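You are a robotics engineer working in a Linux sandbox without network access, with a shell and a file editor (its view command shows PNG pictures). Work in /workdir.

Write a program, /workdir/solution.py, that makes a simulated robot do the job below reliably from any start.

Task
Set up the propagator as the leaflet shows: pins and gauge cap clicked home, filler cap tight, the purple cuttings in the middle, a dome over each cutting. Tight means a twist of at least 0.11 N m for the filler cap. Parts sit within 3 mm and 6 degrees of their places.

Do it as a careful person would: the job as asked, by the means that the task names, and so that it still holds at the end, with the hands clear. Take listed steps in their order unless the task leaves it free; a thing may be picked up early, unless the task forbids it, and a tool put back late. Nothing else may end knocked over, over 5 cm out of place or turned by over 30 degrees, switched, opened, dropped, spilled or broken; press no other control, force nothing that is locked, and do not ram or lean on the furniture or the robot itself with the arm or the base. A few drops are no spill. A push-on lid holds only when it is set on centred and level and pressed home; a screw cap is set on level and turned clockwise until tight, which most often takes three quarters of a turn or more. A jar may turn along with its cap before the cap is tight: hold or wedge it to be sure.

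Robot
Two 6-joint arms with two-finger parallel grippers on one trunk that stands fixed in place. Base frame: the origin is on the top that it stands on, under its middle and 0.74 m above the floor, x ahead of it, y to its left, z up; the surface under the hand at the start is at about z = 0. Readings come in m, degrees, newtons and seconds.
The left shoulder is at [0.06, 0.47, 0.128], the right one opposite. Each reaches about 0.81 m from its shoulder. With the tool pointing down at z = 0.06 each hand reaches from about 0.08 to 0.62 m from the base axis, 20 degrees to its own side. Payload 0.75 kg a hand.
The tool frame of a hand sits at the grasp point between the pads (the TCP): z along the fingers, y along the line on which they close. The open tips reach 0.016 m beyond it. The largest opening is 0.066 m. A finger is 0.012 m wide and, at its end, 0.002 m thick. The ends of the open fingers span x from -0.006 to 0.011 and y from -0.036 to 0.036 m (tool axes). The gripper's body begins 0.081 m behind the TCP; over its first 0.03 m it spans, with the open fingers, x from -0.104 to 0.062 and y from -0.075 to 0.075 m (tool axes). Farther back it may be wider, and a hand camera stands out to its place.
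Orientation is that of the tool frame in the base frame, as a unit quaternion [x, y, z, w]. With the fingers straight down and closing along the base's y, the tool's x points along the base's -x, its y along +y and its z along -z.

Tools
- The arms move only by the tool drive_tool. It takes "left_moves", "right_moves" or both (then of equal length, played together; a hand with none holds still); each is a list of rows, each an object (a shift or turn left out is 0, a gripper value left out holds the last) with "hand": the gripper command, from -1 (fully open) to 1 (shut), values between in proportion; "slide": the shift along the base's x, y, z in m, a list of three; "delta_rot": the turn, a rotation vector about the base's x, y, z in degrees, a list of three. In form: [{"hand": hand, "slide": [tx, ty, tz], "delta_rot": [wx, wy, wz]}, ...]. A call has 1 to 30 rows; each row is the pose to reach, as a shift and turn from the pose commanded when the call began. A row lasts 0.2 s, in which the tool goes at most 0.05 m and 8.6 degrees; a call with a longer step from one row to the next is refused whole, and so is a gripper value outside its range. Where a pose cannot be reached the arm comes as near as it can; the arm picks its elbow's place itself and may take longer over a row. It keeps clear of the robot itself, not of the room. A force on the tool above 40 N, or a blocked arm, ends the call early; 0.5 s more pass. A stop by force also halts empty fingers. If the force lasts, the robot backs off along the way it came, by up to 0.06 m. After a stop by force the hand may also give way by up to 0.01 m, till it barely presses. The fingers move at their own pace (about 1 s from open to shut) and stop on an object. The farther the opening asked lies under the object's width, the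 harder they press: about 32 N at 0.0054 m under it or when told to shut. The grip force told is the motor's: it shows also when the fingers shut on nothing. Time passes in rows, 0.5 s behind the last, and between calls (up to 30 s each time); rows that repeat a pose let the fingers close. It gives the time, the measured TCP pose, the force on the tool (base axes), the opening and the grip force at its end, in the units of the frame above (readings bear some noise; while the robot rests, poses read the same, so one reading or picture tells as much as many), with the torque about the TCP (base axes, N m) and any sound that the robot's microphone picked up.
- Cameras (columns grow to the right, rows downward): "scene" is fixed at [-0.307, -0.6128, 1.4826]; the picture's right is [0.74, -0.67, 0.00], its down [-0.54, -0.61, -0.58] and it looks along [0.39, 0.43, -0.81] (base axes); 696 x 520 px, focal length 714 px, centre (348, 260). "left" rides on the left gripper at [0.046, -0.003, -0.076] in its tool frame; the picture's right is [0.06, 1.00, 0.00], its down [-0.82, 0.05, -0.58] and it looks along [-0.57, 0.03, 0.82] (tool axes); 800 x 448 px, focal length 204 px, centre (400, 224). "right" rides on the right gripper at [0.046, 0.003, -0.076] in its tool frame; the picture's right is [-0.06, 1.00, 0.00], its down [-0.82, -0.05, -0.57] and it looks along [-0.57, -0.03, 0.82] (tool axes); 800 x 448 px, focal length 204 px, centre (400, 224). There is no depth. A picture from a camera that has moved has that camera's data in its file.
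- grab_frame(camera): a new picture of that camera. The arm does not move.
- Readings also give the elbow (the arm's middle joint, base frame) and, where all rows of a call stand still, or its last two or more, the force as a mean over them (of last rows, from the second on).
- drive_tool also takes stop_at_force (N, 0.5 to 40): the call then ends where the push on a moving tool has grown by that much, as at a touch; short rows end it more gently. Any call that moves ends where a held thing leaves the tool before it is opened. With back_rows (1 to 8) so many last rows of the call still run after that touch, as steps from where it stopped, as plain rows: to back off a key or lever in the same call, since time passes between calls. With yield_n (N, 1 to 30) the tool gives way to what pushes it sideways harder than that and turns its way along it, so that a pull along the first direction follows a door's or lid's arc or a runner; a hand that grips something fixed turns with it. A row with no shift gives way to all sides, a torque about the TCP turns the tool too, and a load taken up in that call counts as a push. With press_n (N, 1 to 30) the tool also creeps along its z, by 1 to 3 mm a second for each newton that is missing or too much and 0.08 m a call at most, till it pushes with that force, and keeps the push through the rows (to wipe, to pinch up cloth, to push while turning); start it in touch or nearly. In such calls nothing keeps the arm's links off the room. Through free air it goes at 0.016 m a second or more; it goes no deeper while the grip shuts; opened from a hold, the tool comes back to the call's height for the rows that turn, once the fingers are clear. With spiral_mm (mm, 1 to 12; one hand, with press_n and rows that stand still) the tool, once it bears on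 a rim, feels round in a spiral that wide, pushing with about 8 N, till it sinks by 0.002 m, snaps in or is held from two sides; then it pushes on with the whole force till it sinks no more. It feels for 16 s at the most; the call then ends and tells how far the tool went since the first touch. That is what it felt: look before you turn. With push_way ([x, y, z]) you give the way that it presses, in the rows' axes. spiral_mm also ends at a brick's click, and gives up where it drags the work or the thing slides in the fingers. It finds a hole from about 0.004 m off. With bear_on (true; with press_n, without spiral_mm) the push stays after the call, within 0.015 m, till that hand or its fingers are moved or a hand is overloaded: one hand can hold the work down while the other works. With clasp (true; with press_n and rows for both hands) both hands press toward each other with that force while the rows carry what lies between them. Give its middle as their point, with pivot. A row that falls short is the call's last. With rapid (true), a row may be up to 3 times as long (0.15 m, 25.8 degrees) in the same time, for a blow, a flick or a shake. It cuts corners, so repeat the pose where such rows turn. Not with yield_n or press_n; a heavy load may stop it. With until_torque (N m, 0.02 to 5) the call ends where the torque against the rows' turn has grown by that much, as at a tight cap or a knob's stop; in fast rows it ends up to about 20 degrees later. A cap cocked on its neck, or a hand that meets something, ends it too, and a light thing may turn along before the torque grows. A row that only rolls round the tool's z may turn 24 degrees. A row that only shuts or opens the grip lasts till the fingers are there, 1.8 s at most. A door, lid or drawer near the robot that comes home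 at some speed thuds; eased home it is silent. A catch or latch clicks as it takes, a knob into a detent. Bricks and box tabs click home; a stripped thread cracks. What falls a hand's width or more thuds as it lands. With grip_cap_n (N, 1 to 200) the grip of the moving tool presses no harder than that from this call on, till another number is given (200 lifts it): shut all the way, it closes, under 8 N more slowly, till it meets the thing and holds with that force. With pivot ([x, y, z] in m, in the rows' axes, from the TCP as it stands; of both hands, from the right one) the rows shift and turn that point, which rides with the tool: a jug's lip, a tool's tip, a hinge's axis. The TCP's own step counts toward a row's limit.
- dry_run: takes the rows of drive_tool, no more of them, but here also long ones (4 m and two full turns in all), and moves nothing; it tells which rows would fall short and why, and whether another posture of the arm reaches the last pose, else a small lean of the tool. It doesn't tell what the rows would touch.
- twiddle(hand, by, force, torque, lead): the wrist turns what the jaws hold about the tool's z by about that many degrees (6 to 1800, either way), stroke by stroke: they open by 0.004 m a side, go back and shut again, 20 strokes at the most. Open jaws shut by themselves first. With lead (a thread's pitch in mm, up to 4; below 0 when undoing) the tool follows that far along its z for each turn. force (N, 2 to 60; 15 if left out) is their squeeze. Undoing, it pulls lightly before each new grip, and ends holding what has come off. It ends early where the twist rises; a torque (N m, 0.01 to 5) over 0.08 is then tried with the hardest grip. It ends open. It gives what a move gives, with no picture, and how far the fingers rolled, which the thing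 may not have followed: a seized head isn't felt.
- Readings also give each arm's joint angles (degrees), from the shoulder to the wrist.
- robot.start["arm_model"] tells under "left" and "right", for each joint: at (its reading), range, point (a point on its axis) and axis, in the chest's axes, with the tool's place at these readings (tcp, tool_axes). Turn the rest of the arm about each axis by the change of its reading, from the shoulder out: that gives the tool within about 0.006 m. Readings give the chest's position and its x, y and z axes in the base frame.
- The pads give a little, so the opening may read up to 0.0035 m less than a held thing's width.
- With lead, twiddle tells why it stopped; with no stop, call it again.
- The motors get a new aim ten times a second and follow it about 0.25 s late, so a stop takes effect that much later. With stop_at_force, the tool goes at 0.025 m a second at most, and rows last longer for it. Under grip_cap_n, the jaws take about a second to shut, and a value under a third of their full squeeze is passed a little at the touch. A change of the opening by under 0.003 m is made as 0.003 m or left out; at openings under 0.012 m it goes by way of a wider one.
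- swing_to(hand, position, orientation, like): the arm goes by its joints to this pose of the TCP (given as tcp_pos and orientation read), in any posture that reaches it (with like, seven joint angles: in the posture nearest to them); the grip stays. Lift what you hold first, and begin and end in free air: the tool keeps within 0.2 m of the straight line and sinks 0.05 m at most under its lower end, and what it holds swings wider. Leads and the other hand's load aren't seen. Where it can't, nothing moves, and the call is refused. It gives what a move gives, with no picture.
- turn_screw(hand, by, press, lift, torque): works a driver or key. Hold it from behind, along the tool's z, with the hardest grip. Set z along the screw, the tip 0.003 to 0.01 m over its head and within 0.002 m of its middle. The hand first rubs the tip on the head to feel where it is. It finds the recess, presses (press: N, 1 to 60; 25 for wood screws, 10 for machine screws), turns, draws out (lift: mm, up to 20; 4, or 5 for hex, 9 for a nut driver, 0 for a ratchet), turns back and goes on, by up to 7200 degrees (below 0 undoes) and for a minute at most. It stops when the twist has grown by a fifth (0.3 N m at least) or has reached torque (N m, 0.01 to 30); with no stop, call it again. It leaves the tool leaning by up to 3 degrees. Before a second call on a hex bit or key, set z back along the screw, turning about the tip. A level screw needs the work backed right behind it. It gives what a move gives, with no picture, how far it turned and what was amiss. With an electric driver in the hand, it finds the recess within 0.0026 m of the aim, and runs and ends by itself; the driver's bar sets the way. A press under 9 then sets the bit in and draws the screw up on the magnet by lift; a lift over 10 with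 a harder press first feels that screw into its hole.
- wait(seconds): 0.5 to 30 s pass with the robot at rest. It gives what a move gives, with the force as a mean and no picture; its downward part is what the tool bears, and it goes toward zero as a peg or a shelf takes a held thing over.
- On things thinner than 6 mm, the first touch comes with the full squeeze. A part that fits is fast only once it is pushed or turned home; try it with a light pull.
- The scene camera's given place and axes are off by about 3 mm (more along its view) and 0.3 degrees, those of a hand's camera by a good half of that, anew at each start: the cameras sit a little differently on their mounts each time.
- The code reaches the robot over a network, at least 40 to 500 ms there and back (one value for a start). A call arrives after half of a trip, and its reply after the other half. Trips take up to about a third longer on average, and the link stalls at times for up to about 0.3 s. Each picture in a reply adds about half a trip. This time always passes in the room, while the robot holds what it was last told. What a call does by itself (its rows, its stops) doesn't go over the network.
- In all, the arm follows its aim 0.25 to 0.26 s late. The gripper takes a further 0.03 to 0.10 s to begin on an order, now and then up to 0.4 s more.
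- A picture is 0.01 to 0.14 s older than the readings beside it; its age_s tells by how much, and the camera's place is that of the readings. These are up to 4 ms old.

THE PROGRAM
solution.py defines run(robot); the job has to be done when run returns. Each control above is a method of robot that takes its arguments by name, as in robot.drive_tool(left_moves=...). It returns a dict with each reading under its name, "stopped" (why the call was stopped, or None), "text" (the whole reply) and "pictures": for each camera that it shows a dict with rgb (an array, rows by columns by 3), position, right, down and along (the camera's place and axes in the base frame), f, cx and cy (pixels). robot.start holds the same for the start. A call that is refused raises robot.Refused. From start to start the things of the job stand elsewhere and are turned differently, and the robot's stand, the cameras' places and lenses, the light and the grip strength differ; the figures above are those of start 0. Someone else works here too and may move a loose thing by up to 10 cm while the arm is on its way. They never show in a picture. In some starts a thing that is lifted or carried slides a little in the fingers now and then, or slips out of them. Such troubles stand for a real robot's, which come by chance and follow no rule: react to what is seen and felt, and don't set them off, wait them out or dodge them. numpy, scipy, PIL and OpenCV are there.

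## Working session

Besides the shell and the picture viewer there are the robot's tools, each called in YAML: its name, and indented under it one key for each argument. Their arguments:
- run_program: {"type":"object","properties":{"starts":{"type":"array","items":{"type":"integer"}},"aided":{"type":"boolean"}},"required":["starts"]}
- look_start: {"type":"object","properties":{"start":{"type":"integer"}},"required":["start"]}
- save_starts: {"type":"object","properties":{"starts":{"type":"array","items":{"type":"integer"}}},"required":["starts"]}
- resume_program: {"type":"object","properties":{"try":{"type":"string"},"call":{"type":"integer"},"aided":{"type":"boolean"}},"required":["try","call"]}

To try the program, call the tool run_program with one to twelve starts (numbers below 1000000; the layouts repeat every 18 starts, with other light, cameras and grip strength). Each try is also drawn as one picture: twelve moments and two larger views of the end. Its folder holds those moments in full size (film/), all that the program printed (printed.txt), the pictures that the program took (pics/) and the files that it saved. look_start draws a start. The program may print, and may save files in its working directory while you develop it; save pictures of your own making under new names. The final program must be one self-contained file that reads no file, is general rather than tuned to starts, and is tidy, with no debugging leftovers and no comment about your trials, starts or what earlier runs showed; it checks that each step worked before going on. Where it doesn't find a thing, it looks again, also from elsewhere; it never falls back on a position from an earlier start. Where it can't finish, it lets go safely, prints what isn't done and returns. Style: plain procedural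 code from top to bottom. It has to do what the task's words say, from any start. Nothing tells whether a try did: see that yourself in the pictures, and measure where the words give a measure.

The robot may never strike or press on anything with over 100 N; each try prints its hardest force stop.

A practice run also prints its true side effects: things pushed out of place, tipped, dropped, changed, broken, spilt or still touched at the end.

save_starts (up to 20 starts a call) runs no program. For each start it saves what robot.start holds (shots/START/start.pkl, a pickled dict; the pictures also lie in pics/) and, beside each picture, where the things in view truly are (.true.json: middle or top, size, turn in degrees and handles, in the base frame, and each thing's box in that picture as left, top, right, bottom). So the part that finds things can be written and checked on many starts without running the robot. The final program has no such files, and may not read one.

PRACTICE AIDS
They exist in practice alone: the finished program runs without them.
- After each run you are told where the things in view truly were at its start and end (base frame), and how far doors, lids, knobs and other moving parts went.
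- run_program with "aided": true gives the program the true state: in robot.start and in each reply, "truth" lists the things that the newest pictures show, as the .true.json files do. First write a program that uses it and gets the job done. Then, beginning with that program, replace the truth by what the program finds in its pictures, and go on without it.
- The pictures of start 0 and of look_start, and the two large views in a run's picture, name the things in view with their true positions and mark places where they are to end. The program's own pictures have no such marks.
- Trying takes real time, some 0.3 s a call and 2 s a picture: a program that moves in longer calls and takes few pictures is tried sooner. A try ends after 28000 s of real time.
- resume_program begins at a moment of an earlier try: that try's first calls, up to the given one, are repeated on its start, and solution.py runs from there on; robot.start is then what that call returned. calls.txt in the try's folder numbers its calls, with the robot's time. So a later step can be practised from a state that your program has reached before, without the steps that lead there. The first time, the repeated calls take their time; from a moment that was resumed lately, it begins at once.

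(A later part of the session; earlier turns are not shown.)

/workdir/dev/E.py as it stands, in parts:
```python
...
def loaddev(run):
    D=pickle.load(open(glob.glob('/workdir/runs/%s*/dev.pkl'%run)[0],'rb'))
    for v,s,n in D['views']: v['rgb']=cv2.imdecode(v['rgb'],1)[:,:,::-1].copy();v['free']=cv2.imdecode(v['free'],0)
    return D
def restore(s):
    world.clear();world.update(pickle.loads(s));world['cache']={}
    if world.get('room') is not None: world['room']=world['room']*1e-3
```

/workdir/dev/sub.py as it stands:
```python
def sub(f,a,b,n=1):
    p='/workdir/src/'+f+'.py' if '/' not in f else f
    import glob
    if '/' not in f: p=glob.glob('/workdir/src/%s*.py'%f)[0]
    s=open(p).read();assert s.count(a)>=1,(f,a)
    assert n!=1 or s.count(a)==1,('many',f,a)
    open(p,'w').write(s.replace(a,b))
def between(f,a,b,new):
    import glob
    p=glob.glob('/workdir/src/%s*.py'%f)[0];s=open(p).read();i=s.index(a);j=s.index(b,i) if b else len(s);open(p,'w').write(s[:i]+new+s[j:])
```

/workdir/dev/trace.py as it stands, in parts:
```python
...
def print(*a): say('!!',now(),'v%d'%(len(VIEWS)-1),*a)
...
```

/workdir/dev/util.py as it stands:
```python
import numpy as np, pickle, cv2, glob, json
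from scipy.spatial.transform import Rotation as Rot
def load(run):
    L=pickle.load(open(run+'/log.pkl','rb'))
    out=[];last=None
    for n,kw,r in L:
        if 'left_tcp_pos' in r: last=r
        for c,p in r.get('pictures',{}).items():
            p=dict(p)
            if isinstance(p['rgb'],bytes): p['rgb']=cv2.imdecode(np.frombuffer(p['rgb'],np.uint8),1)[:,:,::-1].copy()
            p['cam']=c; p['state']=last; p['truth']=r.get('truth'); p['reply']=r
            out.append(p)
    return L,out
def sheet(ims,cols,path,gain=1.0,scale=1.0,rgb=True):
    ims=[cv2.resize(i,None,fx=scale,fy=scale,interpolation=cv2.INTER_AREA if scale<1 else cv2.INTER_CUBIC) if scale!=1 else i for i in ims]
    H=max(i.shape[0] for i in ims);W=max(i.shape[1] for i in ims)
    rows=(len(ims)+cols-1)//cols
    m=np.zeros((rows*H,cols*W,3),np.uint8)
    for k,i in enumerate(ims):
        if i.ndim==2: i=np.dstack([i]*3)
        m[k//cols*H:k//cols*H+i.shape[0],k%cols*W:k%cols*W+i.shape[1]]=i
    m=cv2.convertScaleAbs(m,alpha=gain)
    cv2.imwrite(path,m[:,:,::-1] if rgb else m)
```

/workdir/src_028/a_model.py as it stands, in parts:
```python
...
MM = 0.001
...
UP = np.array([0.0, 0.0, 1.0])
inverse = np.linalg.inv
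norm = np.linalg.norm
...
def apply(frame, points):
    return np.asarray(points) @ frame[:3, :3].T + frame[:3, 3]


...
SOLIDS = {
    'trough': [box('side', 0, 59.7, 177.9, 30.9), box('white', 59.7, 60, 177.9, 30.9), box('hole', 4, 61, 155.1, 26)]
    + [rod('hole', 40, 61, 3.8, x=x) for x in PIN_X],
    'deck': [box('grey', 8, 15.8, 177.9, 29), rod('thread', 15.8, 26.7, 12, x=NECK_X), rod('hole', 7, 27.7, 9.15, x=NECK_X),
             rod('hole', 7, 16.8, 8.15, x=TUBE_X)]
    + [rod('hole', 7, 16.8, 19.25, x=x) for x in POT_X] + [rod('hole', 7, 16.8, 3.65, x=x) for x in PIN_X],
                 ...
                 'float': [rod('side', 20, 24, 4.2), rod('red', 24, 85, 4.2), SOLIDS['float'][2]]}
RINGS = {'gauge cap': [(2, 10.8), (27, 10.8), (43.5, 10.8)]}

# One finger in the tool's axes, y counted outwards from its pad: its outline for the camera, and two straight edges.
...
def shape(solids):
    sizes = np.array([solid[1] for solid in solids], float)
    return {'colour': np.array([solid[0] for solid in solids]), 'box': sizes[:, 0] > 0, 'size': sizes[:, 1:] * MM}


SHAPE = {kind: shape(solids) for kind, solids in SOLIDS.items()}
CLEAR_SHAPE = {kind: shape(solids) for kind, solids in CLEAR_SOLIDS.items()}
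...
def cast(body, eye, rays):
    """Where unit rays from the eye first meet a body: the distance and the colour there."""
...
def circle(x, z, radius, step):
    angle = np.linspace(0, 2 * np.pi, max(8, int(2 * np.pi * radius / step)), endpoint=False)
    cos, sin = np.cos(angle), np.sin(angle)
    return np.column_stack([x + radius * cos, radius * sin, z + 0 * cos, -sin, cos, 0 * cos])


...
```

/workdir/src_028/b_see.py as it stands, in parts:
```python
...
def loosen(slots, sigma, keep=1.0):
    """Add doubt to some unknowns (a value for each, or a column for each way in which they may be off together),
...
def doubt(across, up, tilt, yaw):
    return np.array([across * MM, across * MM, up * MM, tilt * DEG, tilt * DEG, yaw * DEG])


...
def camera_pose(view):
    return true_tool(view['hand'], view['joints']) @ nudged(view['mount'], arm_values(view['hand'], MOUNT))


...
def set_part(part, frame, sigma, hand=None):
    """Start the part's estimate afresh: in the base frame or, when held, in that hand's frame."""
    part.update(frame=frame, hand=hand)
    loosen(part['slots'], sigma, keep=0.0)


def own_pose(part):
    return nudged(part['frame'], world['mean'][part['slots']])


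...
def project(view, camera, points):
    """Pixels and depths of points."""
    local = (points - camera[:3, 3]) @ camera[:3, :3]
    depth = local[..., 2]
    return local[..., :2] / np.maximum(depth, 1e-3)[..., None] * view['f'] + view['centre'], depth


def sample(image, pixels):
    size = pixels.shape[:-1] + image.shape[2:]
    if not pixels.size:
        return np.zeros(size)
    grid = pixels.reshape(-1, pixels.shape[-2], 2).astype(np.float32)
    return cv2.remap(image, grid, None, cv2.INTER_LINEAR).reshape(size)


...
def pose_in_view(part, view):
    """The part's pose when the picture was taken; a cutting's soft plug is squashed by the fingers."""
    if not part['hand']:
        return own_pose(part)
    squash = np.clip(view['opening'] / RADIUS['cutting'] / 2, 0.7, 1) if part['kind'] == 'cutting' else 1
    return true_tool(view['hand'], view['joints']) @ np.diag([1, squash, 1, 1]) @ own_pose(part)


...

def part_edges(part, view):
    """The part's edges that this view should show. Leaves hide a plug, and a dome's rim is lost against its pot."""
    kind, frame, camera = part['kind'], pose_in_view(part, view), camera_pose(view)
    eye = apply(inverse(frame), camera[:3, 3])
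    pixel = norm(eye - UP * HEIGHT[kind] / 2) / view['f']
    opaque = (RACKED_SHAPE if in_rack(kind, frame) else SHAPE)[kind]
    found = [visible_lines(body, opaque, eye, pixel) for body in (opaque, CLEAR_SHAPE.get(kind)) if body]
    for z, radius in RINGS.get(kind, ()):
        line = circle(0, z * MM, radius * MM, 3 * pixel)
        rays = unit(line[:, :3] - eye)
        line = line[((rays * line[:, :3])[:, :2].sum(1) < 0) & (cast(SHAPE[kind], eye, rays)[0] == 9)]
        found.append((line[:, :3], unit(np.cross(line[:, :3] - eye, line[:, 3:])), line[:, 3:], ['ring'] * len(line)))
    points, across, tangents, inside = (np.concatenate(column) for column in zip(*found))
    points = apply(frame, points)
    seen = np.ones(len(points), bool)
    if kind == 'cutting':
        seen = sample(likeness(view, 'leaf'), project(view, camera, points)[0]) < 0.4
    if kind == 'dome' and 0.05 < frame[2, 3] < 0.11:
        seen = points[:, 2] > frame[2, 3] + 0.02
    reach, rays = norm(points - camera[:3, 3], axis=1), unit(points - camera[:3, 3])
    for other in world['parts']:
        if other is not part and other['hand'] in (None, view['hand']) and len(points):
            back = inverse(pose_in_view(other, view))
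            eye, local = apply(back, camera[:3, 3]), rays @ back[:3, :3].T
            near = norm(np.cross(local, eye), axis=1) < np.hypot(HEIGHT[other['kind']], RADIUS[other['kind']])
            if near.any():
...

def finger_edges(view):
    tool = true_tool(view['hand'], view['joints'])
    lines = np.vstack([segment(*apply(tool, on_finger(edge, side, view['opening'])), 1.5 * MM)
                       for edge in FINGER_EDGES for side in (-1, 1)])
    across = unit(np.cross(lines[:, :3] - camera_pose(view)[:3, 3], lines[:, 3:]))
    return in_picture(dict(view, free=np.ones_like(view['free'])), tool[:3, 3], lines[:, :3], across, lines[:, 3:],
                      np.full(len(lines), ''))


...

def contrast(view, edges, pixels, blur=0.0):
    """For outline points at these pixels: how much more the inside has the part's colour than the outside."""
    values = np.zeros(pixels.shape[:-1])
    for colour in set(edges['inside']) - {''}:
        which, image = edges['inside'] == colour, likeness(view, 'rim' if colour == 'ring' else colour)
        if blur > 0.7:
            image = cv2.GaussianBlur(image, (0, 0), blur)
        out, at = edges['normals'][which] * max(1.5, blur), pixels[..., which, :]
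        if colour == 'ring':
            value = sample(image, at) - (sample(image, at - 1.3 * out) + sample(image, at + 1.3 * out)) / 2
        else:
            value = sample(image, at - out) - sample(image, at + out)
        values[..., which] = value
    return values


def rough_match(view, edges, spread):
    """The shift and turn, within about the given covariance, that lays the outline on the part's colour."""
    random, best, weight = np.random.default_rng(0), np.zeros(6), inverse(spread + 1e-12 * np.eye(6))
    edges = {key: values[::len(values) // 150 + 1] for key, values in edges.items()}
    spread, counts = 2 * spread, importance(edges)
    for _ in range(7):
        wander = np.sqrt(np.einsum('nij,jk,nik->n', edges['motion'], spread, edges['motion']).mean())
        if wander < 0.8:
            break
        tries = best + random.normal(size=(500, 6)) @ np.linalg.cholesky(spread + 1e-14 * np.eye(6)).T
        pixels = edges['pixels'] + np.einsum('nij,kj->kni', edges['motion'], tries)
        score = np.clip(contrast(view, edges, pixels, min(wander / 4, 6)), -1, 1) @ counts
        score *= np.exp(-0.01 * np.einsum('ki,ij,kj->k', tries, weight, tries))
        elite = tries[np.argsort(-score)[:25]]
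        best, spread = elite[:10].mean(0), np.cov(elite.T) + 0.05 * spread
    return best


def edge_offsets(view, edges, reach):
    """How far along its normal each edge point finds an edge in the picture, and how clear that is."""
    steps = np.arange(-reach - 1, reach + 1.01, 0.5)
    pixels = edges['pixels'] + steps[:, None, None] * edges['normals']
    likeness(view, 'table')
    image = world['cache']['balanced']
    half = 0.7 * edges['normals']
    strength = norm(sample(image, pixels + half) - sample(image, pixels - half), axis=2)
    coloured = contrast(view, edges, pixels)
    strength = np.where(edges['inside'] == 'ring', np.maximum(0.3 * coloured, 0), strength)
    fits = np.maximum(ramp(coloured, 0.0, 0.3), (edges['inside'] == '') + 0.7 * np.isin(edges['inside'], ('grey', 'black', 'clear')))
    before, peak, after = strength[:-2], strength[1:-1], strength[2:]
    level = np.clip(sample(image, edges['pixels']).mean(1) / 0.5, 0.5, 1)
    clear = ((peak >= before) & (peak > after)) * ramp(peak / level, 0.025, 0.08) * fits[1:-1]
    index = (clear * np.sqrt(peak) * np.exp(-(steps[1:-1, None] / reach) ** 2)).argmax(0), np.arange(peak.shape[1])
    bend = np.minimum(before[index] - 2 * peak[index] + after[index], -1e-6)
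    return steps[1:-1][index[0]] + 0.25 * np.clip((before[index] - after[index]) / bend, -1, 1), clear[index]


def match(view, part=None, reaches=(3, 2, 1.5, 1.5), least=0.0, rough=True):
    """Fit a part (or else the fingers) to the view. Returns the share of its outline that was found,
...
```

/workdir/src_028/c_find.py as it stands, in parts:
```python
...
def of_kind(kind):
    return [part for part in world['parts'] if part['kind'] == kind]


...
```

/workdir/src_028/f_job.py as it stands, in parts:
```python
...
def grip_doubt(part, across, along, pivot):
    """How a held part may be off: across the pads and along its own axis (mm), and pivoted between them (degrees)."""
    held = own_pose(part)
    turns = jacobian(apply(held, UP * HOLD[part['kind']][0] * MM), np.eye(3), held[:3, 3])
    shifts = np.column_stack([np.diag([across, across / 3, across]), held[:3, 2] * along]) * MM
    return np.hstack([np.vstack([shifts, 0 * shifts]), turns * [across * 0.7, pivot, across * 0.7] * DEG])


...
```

View /workdir/v/a.png

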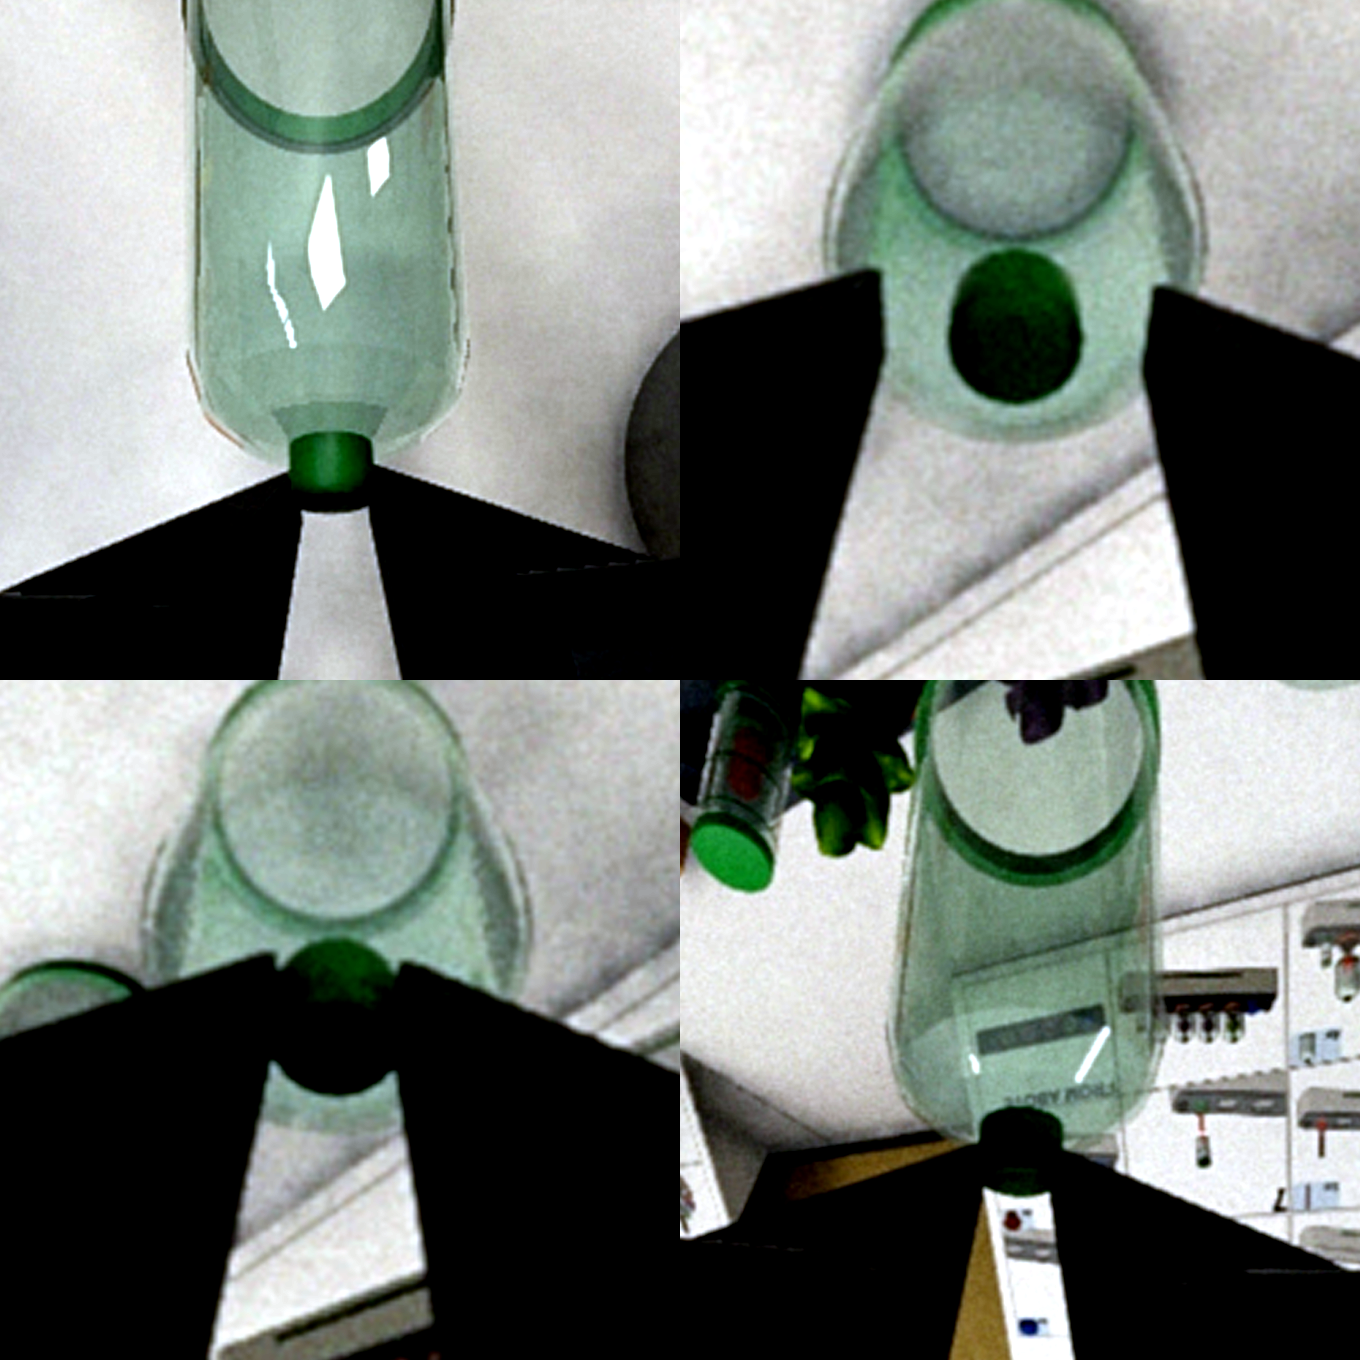

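```bash
cd /workdir/dev && export OPENBLAS_NUM_THREADS=1; cat > t29.py <<'EOF'
from E import *
import E
D=loaddev('028_start26');ims=[]
CLEAR_SHAPE.pop('dome')
src=open('/workdir/src/b_see.py').read()
i=src.index('def part_edges');j=src.index('def finger_edges')
exec(src[i:j].replace("0.05 < frame[2, 3] < 0.11","False"),E.__dict__)
for n in range(185,len(D['views'])):
    v,s,_=D['views'][n]
    if not s: continue
    restore(s)
    for p in of_kind('dome'):
        F=pose_in_view(p,v) if p['hand'] in (None,v['hand']) else None
        if F is None: continue
        C=camera_pose(v);eye=apply(inverse(F),C[:3,3]);d=eye-UP*.07
        if abs(d[2])/norm(d)>.45 or norm(d)>.2: continue
        loosen(p['slots'],doubt(1,1,1,1));sh=E.match(v,p)
        if not sh or sh<.6: continue
        F=pose_in_view(p,v);eye=apply(inverse(F),C[:3,3])
        z,r=np.mgrid[100:-8:-.2,-30:30:.2]*MM
        a=np.arctan2(eye[1],eye[0])+np.sign(r)*np.arccos(abs(r)/norm(eye[:2]))
        P=apply(F,np.dstack([abs(r)*np.cos(a),abs(r)*np.sin(a),z]))
        im=sample(v['rgb'],project(v,C,P)[0])/v['white'];im=(255*np.clip((im-.25)/.85,0,1)).astype(np.uint8).copy()
        for zz in range(0,100,10): cv2.line(im,(0,int((100-zz)/.2)),(12,int((100-zz)/.2)),(255,0,0))
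        prof=np.array([(23.65,0),(23.65,5.9),(22.9,6),(22.9,67),(20,75),(8,82),(6.75,82.2),(6.75,91.6),(0,91.6)])
        for sg in (1,-1):
            for q in prof: cv2.circle(im,(int((30+sg*q[0])/.2),int((100-q[1])/.2)),2,(255,0,255),-1)
        cv2.putText(im,'%d %.2f %.2f'%(n,sh,d[2]/norm(d)),(20,15),0,.5,(255,0,0));ims.append(im)
print(len(ims));sheet(ims[:10],5,'/workdir/v/a.png')
EOF
python t29.py
```

```text
9
```

View /workdir/v/a.png

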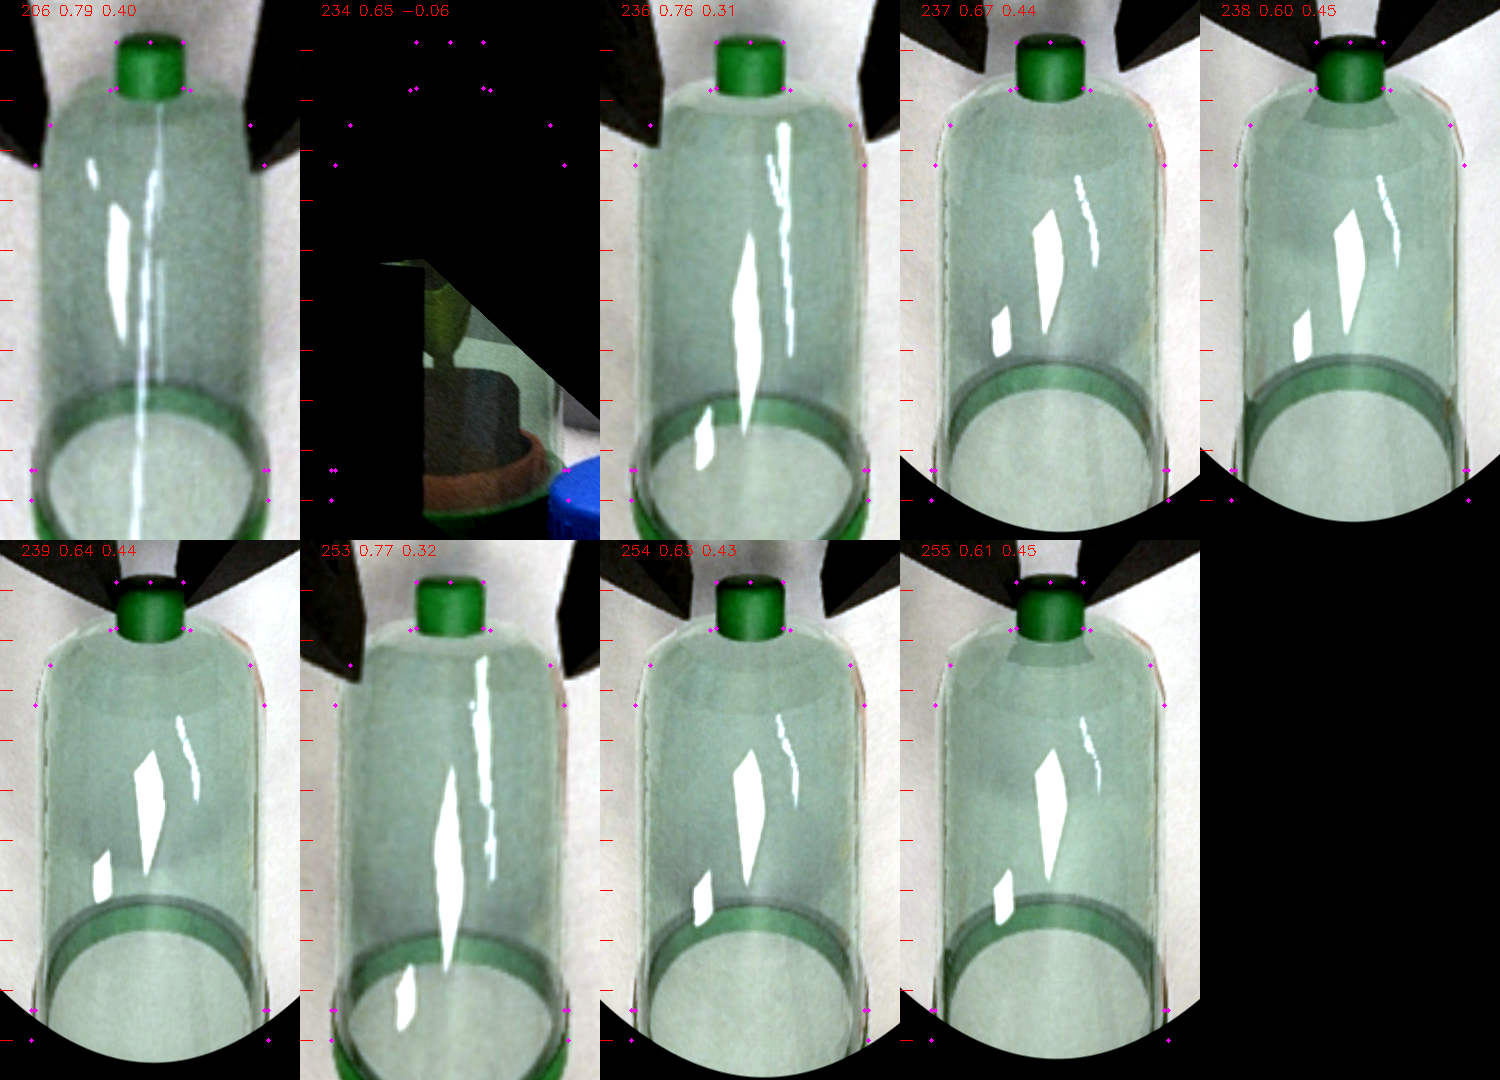

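```bash
cd /workdir/dev && export OPENBLAS_NUM_THREADS=1; cat > /tmp/p1.py <<'EOF'
from sub import *
sub('b_', """RINGS = {'gauge cap': [(2, 10.8), (27, 10.8), (43.5, 10.8)]}
""" , """RINGS = {'gauge cap': [(2, 10.8), (27, 10.8), (43.5, 10.8)]}
""") if False else None
EOF
cat > t30.py <<'EOF'
from E import *
import E
src=open('/workdir/src/b_see.py').read()
def getf(a,b): return src[src.index('def '+a):src.index('def '+b)]
pe=getf('part_edges','finger_edges').replace("0.05 < frame[2, 3] < 0.11","False")
co=getf('contrast','rough_match');eo=getf('edge_offsets','match')
DS={r:loaddev('028_start%d'%r) for r in (20,21,22,23,24,26)}
def evaluate(tag):
    out=[];sh0=[];sh1=[];dev=[]
    for r,D in DS.items():
        ref=None;last=-9
        for n,(v,s,_) in enumerate(D['views']):
            if not s or n<150: continue
            restore(s);ps=[p for p in of_kind('dome') if p['hand']==v['hand']]
            if not ps or part_pose_z(ps[0],v)<.9: continue
            p=ps[0]
            if n!=last+1: ref=None;base=own_pose(p)
            last=n
            set_part(p,base,np.zeros(6),p['hand']);loosen(p['slots'],grip_doubt(p,.7,2.5,6))
            sh=E.match(v,p) or 0;F=own_pose(p)
            if ref is None: ref=F;sh0.append(sh);line='%d v%d %.2f first %s:'%(r,n,sh,np.round((F[:3,3]-base[:3,3])*1e3,1));out.append(line)
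            else: d=(F[:3,3]-ref[:3,3])*1e3;sh1.append(sh);dev.append(np.abs(d));out[-1]+=' %.2f(%.1f %.1f %.1f)'%(sh,*d)
    dev=np.array(dev);print(tag,'first',np.percentile(sh0,[0,25,50]),'later',np.percentile(sh1,[0,25,50]),'dev50',np.percentile(dev,50,0),'dev90',np.percentile(dev,90,0))
    return out
def part_pose_z(p,v): return pose_in_view(p,v)[2,2]
exec(pe,E.__dict__)
o=evaluate('edges');print('\n'.join(o[:8]))
full=SHAPE['dome'];knob=shape(SOLIDS['dome'][2:]);cl=CLEAR_SHAPE['dome']
pe2=pe.replace("line = line[((rays * line[:, :3])[:, :2].sum(1) < 0) & (cast(SHAPE[kind], eye, rays)[0] == 9)]","line = line[(cast(SHAPE[kind], eye, rays)[0] == 9)]")
exec(pe2,E.__dict__)
for w in (1.3,2.):
  for clear in (1,0):
    exec(co.replace('1.3 * out',f'{w} * out'),E.__dict__)
    SHAPE['dome']=knob;RINGS['dome']=[(3,22.6)]
    if clear: CLEAR_SHAPE['dome']=cl
    else: CLEAR_SHAPE.pop('dome')
    o=evaluate('ring %s clear %d'%(w,clear))
print('\n'.join(o))
EOF
python t30.py
```

```text
edges first [0.36 0.56 0.58] later [0.08 0.42 0.48] dev50 [0.58 0.29 1.58] dev90 [5.07 1.17 4.07]
20 v171 0.66 first [ 0.   0.1 -0.1]: 0.65(-0.1 -0.2 1.2) 0.64(-0.3 0.6 1.4) 0.49(-0.2 0.2 0.2) 0.50(1.1 1.5 0.5)
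20 v179 0.73 first [ 0.1  0.  -0.5]: 0.56(0.4 -0.5 0.5) 0.66(-0.3 -0.4 0.8) 0.45(-1.0 0.2 1.3) 0.42(0.7 0.3 1.1)
20 v187 0.72 first [ 0.1  0.  -0.4]: 0.64(-0.1 -0.2 0.5) 0.63(0.0 -0.2 0.8) 0.43(-0.3 0.3 1.1) 0.37(-0.6 -0.1 1.2)
20 v195 0.57 first [ 0.  -0.2 -1.2]: 0.53(-0.0 0.2 1.7) 0.55(0.4 0.2 2.0) 0.52(0.1 1.1 2.1) 0.56(-0.3 0.3 2.7)
21 v189 0.64 first [ 0.4  0.1 -0.5]: 0.65(0.5 -0.3 -0.7) 0.64(0.2 0.1 -0.7) 0.61(-0.9 -0.4 1.4) 0.61(-1.0 0.1 0.9)
21 v197 0.58 first [1.5 0.1 0.8]: 0.63(-0.5 0.0 -3.0) 0.60(-0.5 0.0 -2.6) 0.48(-1.6 0.3 -0.8) 0.42(-1.4 -0.3 -0.7) 0.33(-0.7 0.0 -2.4)
21 v211 0.62 first [-0.1  0.2  0.6]: 0.63(0.7 -0.2 0.2) 0.56(0.9 -0.4 -0.3) 0.59(0.0 0.3 -0.7) 0.61(0.5 0.2 -0.2) 0.59(0.3 0.2 -0.3)
21 v220 0.60 first [ 0. -0. -0.]: 0.57(0.6 0.2 -0.3) 0.58(0.4 0.2 -0.2) 0.61(1.0 -0.1 -0.6) 0.69(0.2 -0.3 0.4)
ring 1.3 clear 1 first [0.43 0.52 0.65] later [0.17 0.49 0.58] dev50 [1.09 0.41 1.05] dev90 [4.98 1.22 4.05]
ring 1.3 clear 0 first [0.62 0.72 0.76] later [0.25 0.55 0.62] dev50 [0.77 0.42 1.12] dev90 [6.23 1.13 5.2 ]
ring 2.0 clear 1 first [0.37 0.66 0.72] later [0.22 0.53 0.63] dev50 [0.88 0.33 1.06] dev90 [4.14 1.05 4.19]
ring 2.0 clear 0 first [0.62 0.77 0.85] later [0.24 0.56 0.66] dev50 [0.85 0.33 0.78] dev90 [7.18 1.29 4.68]
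20 v171 0.91 first [-0.8 -0.2  3. ]: 0.82(0.3 0.2 -0.4) 0.35(10.6 1.0 -3.1) 0.77(-0.2 0.6 -1.1) 0.67(0.9 1.3 -0.7)
20 v179 0.99 first [-0.8 -0.   3.2]: 0.79(0.7 -0.2 -0.7) 0.77(0.2 -0.1 -0.3) 0.78(0.3 0.1 -0.7) 0.56(5.3 0.1 -2.5)
20 v187 0.93 first [-0.7 -0.   3.1]: 0.79(0.6 -0.2 -1.2) 0.81(0.6 -0.1 -0.5) 0.72(0.4 0.3 -1.5) 0.62(3.5 -3.9 -1.4)
20 v195 0.89 first [-0.5  0.1  3. ]: 0.70(0.4 -0.1 -0.1) 0.76(0.7 0.0 0.4) 0.56(8.7 -0.2 -4.8) 0.72(1.2 0.4 -1.3)
21 v189 0.90 first [0.  0.5 1.7]: 0.83(0.4 -0.5 -0.5) 0.74(0.0 0.1 0.0) 0.72(-0.4 -0.1 -1.3) 0.79(-0.7 -0.5 -1.2)
21 v197 0.88 first [0.6 0.4 1. ]: 0.75(-0.2 0.1 -0.9) 0.75(-0.1 0.1 -0.6) 0.67(5.7 -1.4 -1.7) 0.63(5.4 -2.0 -1.4) 0.54(0.1 -0.3 -1.7)
21 v211 0.87 first [ 1.5 -0.2  0.7]: 0.76(0.2 -0.1 0.4) 0.76(0.1 0.4 1.0) 0.66(-0.2 0.2 -0.7) 0.66(0.2 0.4 -0.4) 0.74(-0.2 0.3 -0.8)
21 v220 0.69 first [ 1.6 -0.1 -1.2]: 0.70(0.2 0.9 0.2) 0.70(0.1 0.9 0.2) 0.67(-1.2 -0.7 1.2) 0.67(-1.8 0.4 2.0)
22 v178 0.86 first [0.8 0.1 0.8]: 0.66(0.1 -0.5 -0.2) 0.73(0.2 -0.4 -0.2) 0.63(-0.6 -0.3 -1.3) 0.64(-0.6 -0.2 -1.1) 0.73(-0.4 -0.8 -1.0)
22 v187 0.86 first [-0.5  0.2  2.1]: 0.68(0.5 0.0 -0.8) 0.80(0.1 0.0 -0.2) 0.66(8.7 -0.8 -4.6) 0.70(8.6 -0.1 -4.6) 0.70(0.4 -0.1 -1.6)
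22 v196 0.85 first [ 0.9 -0.1  0.8]: 0.72(-0.1 -0.3 -0.7) 0.72(-0.1 -0.1 -0.0) 0.71(-0.5 -0.1 -1.1) 0.67(-0.6 -0.1 -0.9) 0.68(-0.3 0.0 -1.2)
22 v205 0.80 first [1.5 0.  0.3]: 0.62(0.1 -0.9 -0.2) 0.70(-0.5 -0.8 1.0) 0.59(-0.7 0.1 -1.1) 0.59(-1.3 0.1 -1.1) 0.64(-0.3 -0.3 -0.9)
23 v168 0.88 first [-0.3  0.1  1.7]: 0.63(0.6 0.0 -2.2) 0.59(0.0 -0.1 -1.0) 0.74(-0.4 -0.6 1.0) 0.71(-0.5 -0.7 0.8)
23 v180 0.76 first [ 0.5 -0.3  0.9]: 0.67(0.4 -0.0 -0.2) 0.66(0.3 -0.2 -0.3) 0.59(0.1 -0.3 0.6) 0.41(-0.3 -0.5 0.6) 0.48(2.0 -0.2 -3.6) 0.52(-1.2 0.2 -0.7) 0.53(-0.7 0.1 -1.2) 0.59(-3.6 -0.4 -0.7)
23 v201 0.69 first [ 1.4  0.  -0.2]: 0.70(-0.1 -0.0 0.4) 0.68(0.1 -0.2 0.2)
23 v219 0.75 first [ 1.4 -0.8 -1.4]: 0.82(0.0 2.1 -0.0) 0.76(-0.1 -0.0 -0.2)
23 v237 0.77 first [ 1.4 -0.8 -1.4]: 0.70(-0.3 1.7 0.2) 0.80(0.3 -0.1 -0.1)
23 v250 0.68 first [1.4 0.1 0.7]: 0.67(0.1 0.2 0.5) 0.50(-1.4 -0.6 -0.8) 0.70(-1.2 -1.3 -0.6) 0.60(1.0 -1.6 -2.3) 0.63(-0.9 -1.6 -1.2) 0.83(-1.1 -0.7 -0.6)
23 v260 0.82 first [ 0.3 -0.4  1.4]: 0.74(0.4 0.0 -0.3) 0.72(0.8 -0.1 -0.3) 0.54(9.1 -1.3 -4.2) 0.46(8.4 -0.4 -4.2) 0.57(-2.8 0.6 -0.5) 0.49(-1.6 -0.0 0.1) 0.61(-2.2 -0.0 -0.2) 0.50(-2.2 0.1 -0.4) 0.47(-1.0 0.1 -0.4) 0.57(-1.3 -0.3 -0.8) 0.48(-3.2 0.1 0.5) 0.45(-2.6 0.2 -0.6) 0.51(-3.5 -0.7 -0.6) 0.57(-3.8 -0.4 -0.6) 0.85(-3.9 -1.3 -0.4)
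23 v291 0.86 first [0.8 0.  1.1]: 0.74(-0.1 0.3 -0.1) 0.73(0.4 0.4 -0.3) 0.66(0.6 0.4 -0.9) 0.69(-0.1 0.4 -0.9) 0.65(-3.1 -0.1 0.7) 0.58(-1.9 0.2 -1.0) 0.61(-1.6 0.1 -0.6) 0.55(-3.4 -0.6 -0.6) 0.53(-2.7 -0.3 -1.7) 0.60(-4.0 -0.3 -0.7) 0.56(-4.3 -0.4 -0.5) 0.47(-1.3 0.5 -1.9) 0.63(-4.3 -0.5 -0.6) 0.63(-4.4 -0.2 -0.9) 0.54(-5.4 -1.0 -0.8) 0.52(-5.9 -0.9 -0.4) 0.60(-5.4 -0.6 -0.4) 0.48(-4.8 -0.3 -0.2) 0.56(-5.4 -0.3 -0.8) 0.62(-5.8 -0.6 -0.4) 0.59(-4.0 -0.4 -0.9) 0.88(-5.7 -0.2 -1.2)
23 v325 0.89 first [-0.5 -0.   2.9]: 0.65(0.8 -0.0 -0.5) 0.73(0.9 0.2 -0.6) 0.51(0.7 -0.1 -2.6) 0.48(0.1 0.2 -5.1) 0.49(7.8 -1.6 -8.3) 0.63(7.4 -1.7 -8.5) 0.35(7.5 -1.4 -7.2) 0.33(8.1 -2.0 -10.6) 0.36(7.6 -2.1 -8.2) 0.40(7.2 -1.3 -8.4) 0.25(14.1 0.2 -12.7) 0.40(7.1 -1.1 -8.0) 0.35(6.3 -1.7 -7.8) 0.32(5.5 -0.7 -14.9)
24 v196 0.90 first [-0.7  0.   2.8]: 0.73(1.5 -0.1 -3.4) 0.75(0.8 0.0 -2.0) 0.43(5.6 -0.7 -4.2) 0.62(-1.2 -0.8 -0.1)
24 v204 0.92 first [-0.7 -0.   3.2]: 0.75(0.9 0.5 -2.2) 0.72(0.3 0.1 -1.7) 0.54(6.2 -0.9 -4.7) 0.69(-0.0 -0.5 -1.5)
24 v212 0.85 first [-0.5 -0.2  3.5]: 0.71(0.1 -0.3 -1.0) 0.70(-0.2 -0.2 -0.7) 0.69(-1.1 0.3 -0.6) 0.61(-1.2 -0.6 -0.1) 0.72(-3.7 -0.5 -0.2)
24 v221 0.88 first [-0.5 -0.   2.6]: 0.77(0.0 0.0 0.4) 0.72(0.1 -0.2 -0.4) 0.56(8.4 -0.7 -5.2) 0.50(-1.5 0.2 -0.1) 0.82(-2.7 -0.1 0.8)
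24 v237 0.88 first [-0.6  0.2  2.7]: 0.68(0.7 -1.0 -3.9) 0.61(0.2 -0.6 -1.9) 0.72(-1.9 -0.2 -0.1) 0.66(0.2 -0.5 -1.1)
26 v174 0.88 first [-0.8  0.1  3.5]: 0.65(0.6 -0.3 -0.9) 0.69(0.6 -0.1 -0.5) 0.51(5.8 -1.3 -4.5) 0.47(8.0 -0.8 -4.7) 0.45(1.2 -1.0 -0.4)
26 v183 0.84 first [-0.6 -0.   3.5]: 0.65(0.2 0.3 4.8)
26 v191 0.77 first [-0.6 -0.1  3.5]: 0.67(0.2 0.3 -0.2) 0.68(0.1 -0.3 -0.3) 0.62(-0.3 0.6 0.5) 0.61(2.0 0.5 -0.8)
26 v200 0.62 first [1.1 0.  3. ]:
26 v209 0.84 first [ 1.5  0.6 -0.7]:
26 v222 0.75 first [-0.1 -0.1 -0.3]:
26 v247 0.75 first [ 1.2 -0.5  4. ]:
26 v264 0.81 first [ 1.3 -1.6 -2. ]:
26 v273 0.83 first [-7.3  0.6 -0.7]: 0.83(3.2 -1.0 0.5) 0.93(0.5 -1.3 0.5) 0.96(3.4 0.1 1.1) 0.74(4.3 -0.5 0.5) 0.89(4.2 0.6 0.4) 0.84(3.4 -0.1 0.5) 0.86(1.6 0.5 -3.5) 0.85(1.3 1.4 -3.7) 0.57(23.1 -0.3 13.8) 0.68(20.7 -0.0 14.7)
26 v287 0.82 first [-0.6 -0.   3.7]: 0.69(-0.1 -0.2 -0.8) 0.77(-0.1 -0.3 -0.3) 0.55(0.1 0.4 -0.8) 0.54(-0.4 0.6 -1.5) 0.55(-0.4 0.3 -1.4) 0.61(-0.9 0.4 -0.8) 0.79(-1.1 0.5 -0.1)
26 v319 0.91 first [-0.5  0.2  4.3]: 0.68(0.6 0.3 -0.8) 0.77(0.6 0.4 -1.2) 0.63(0.1 0.3 -4.1) 0.47(7.6 -0.4 -11.5) 0.24(35.2 -1.3 -23.4)
```

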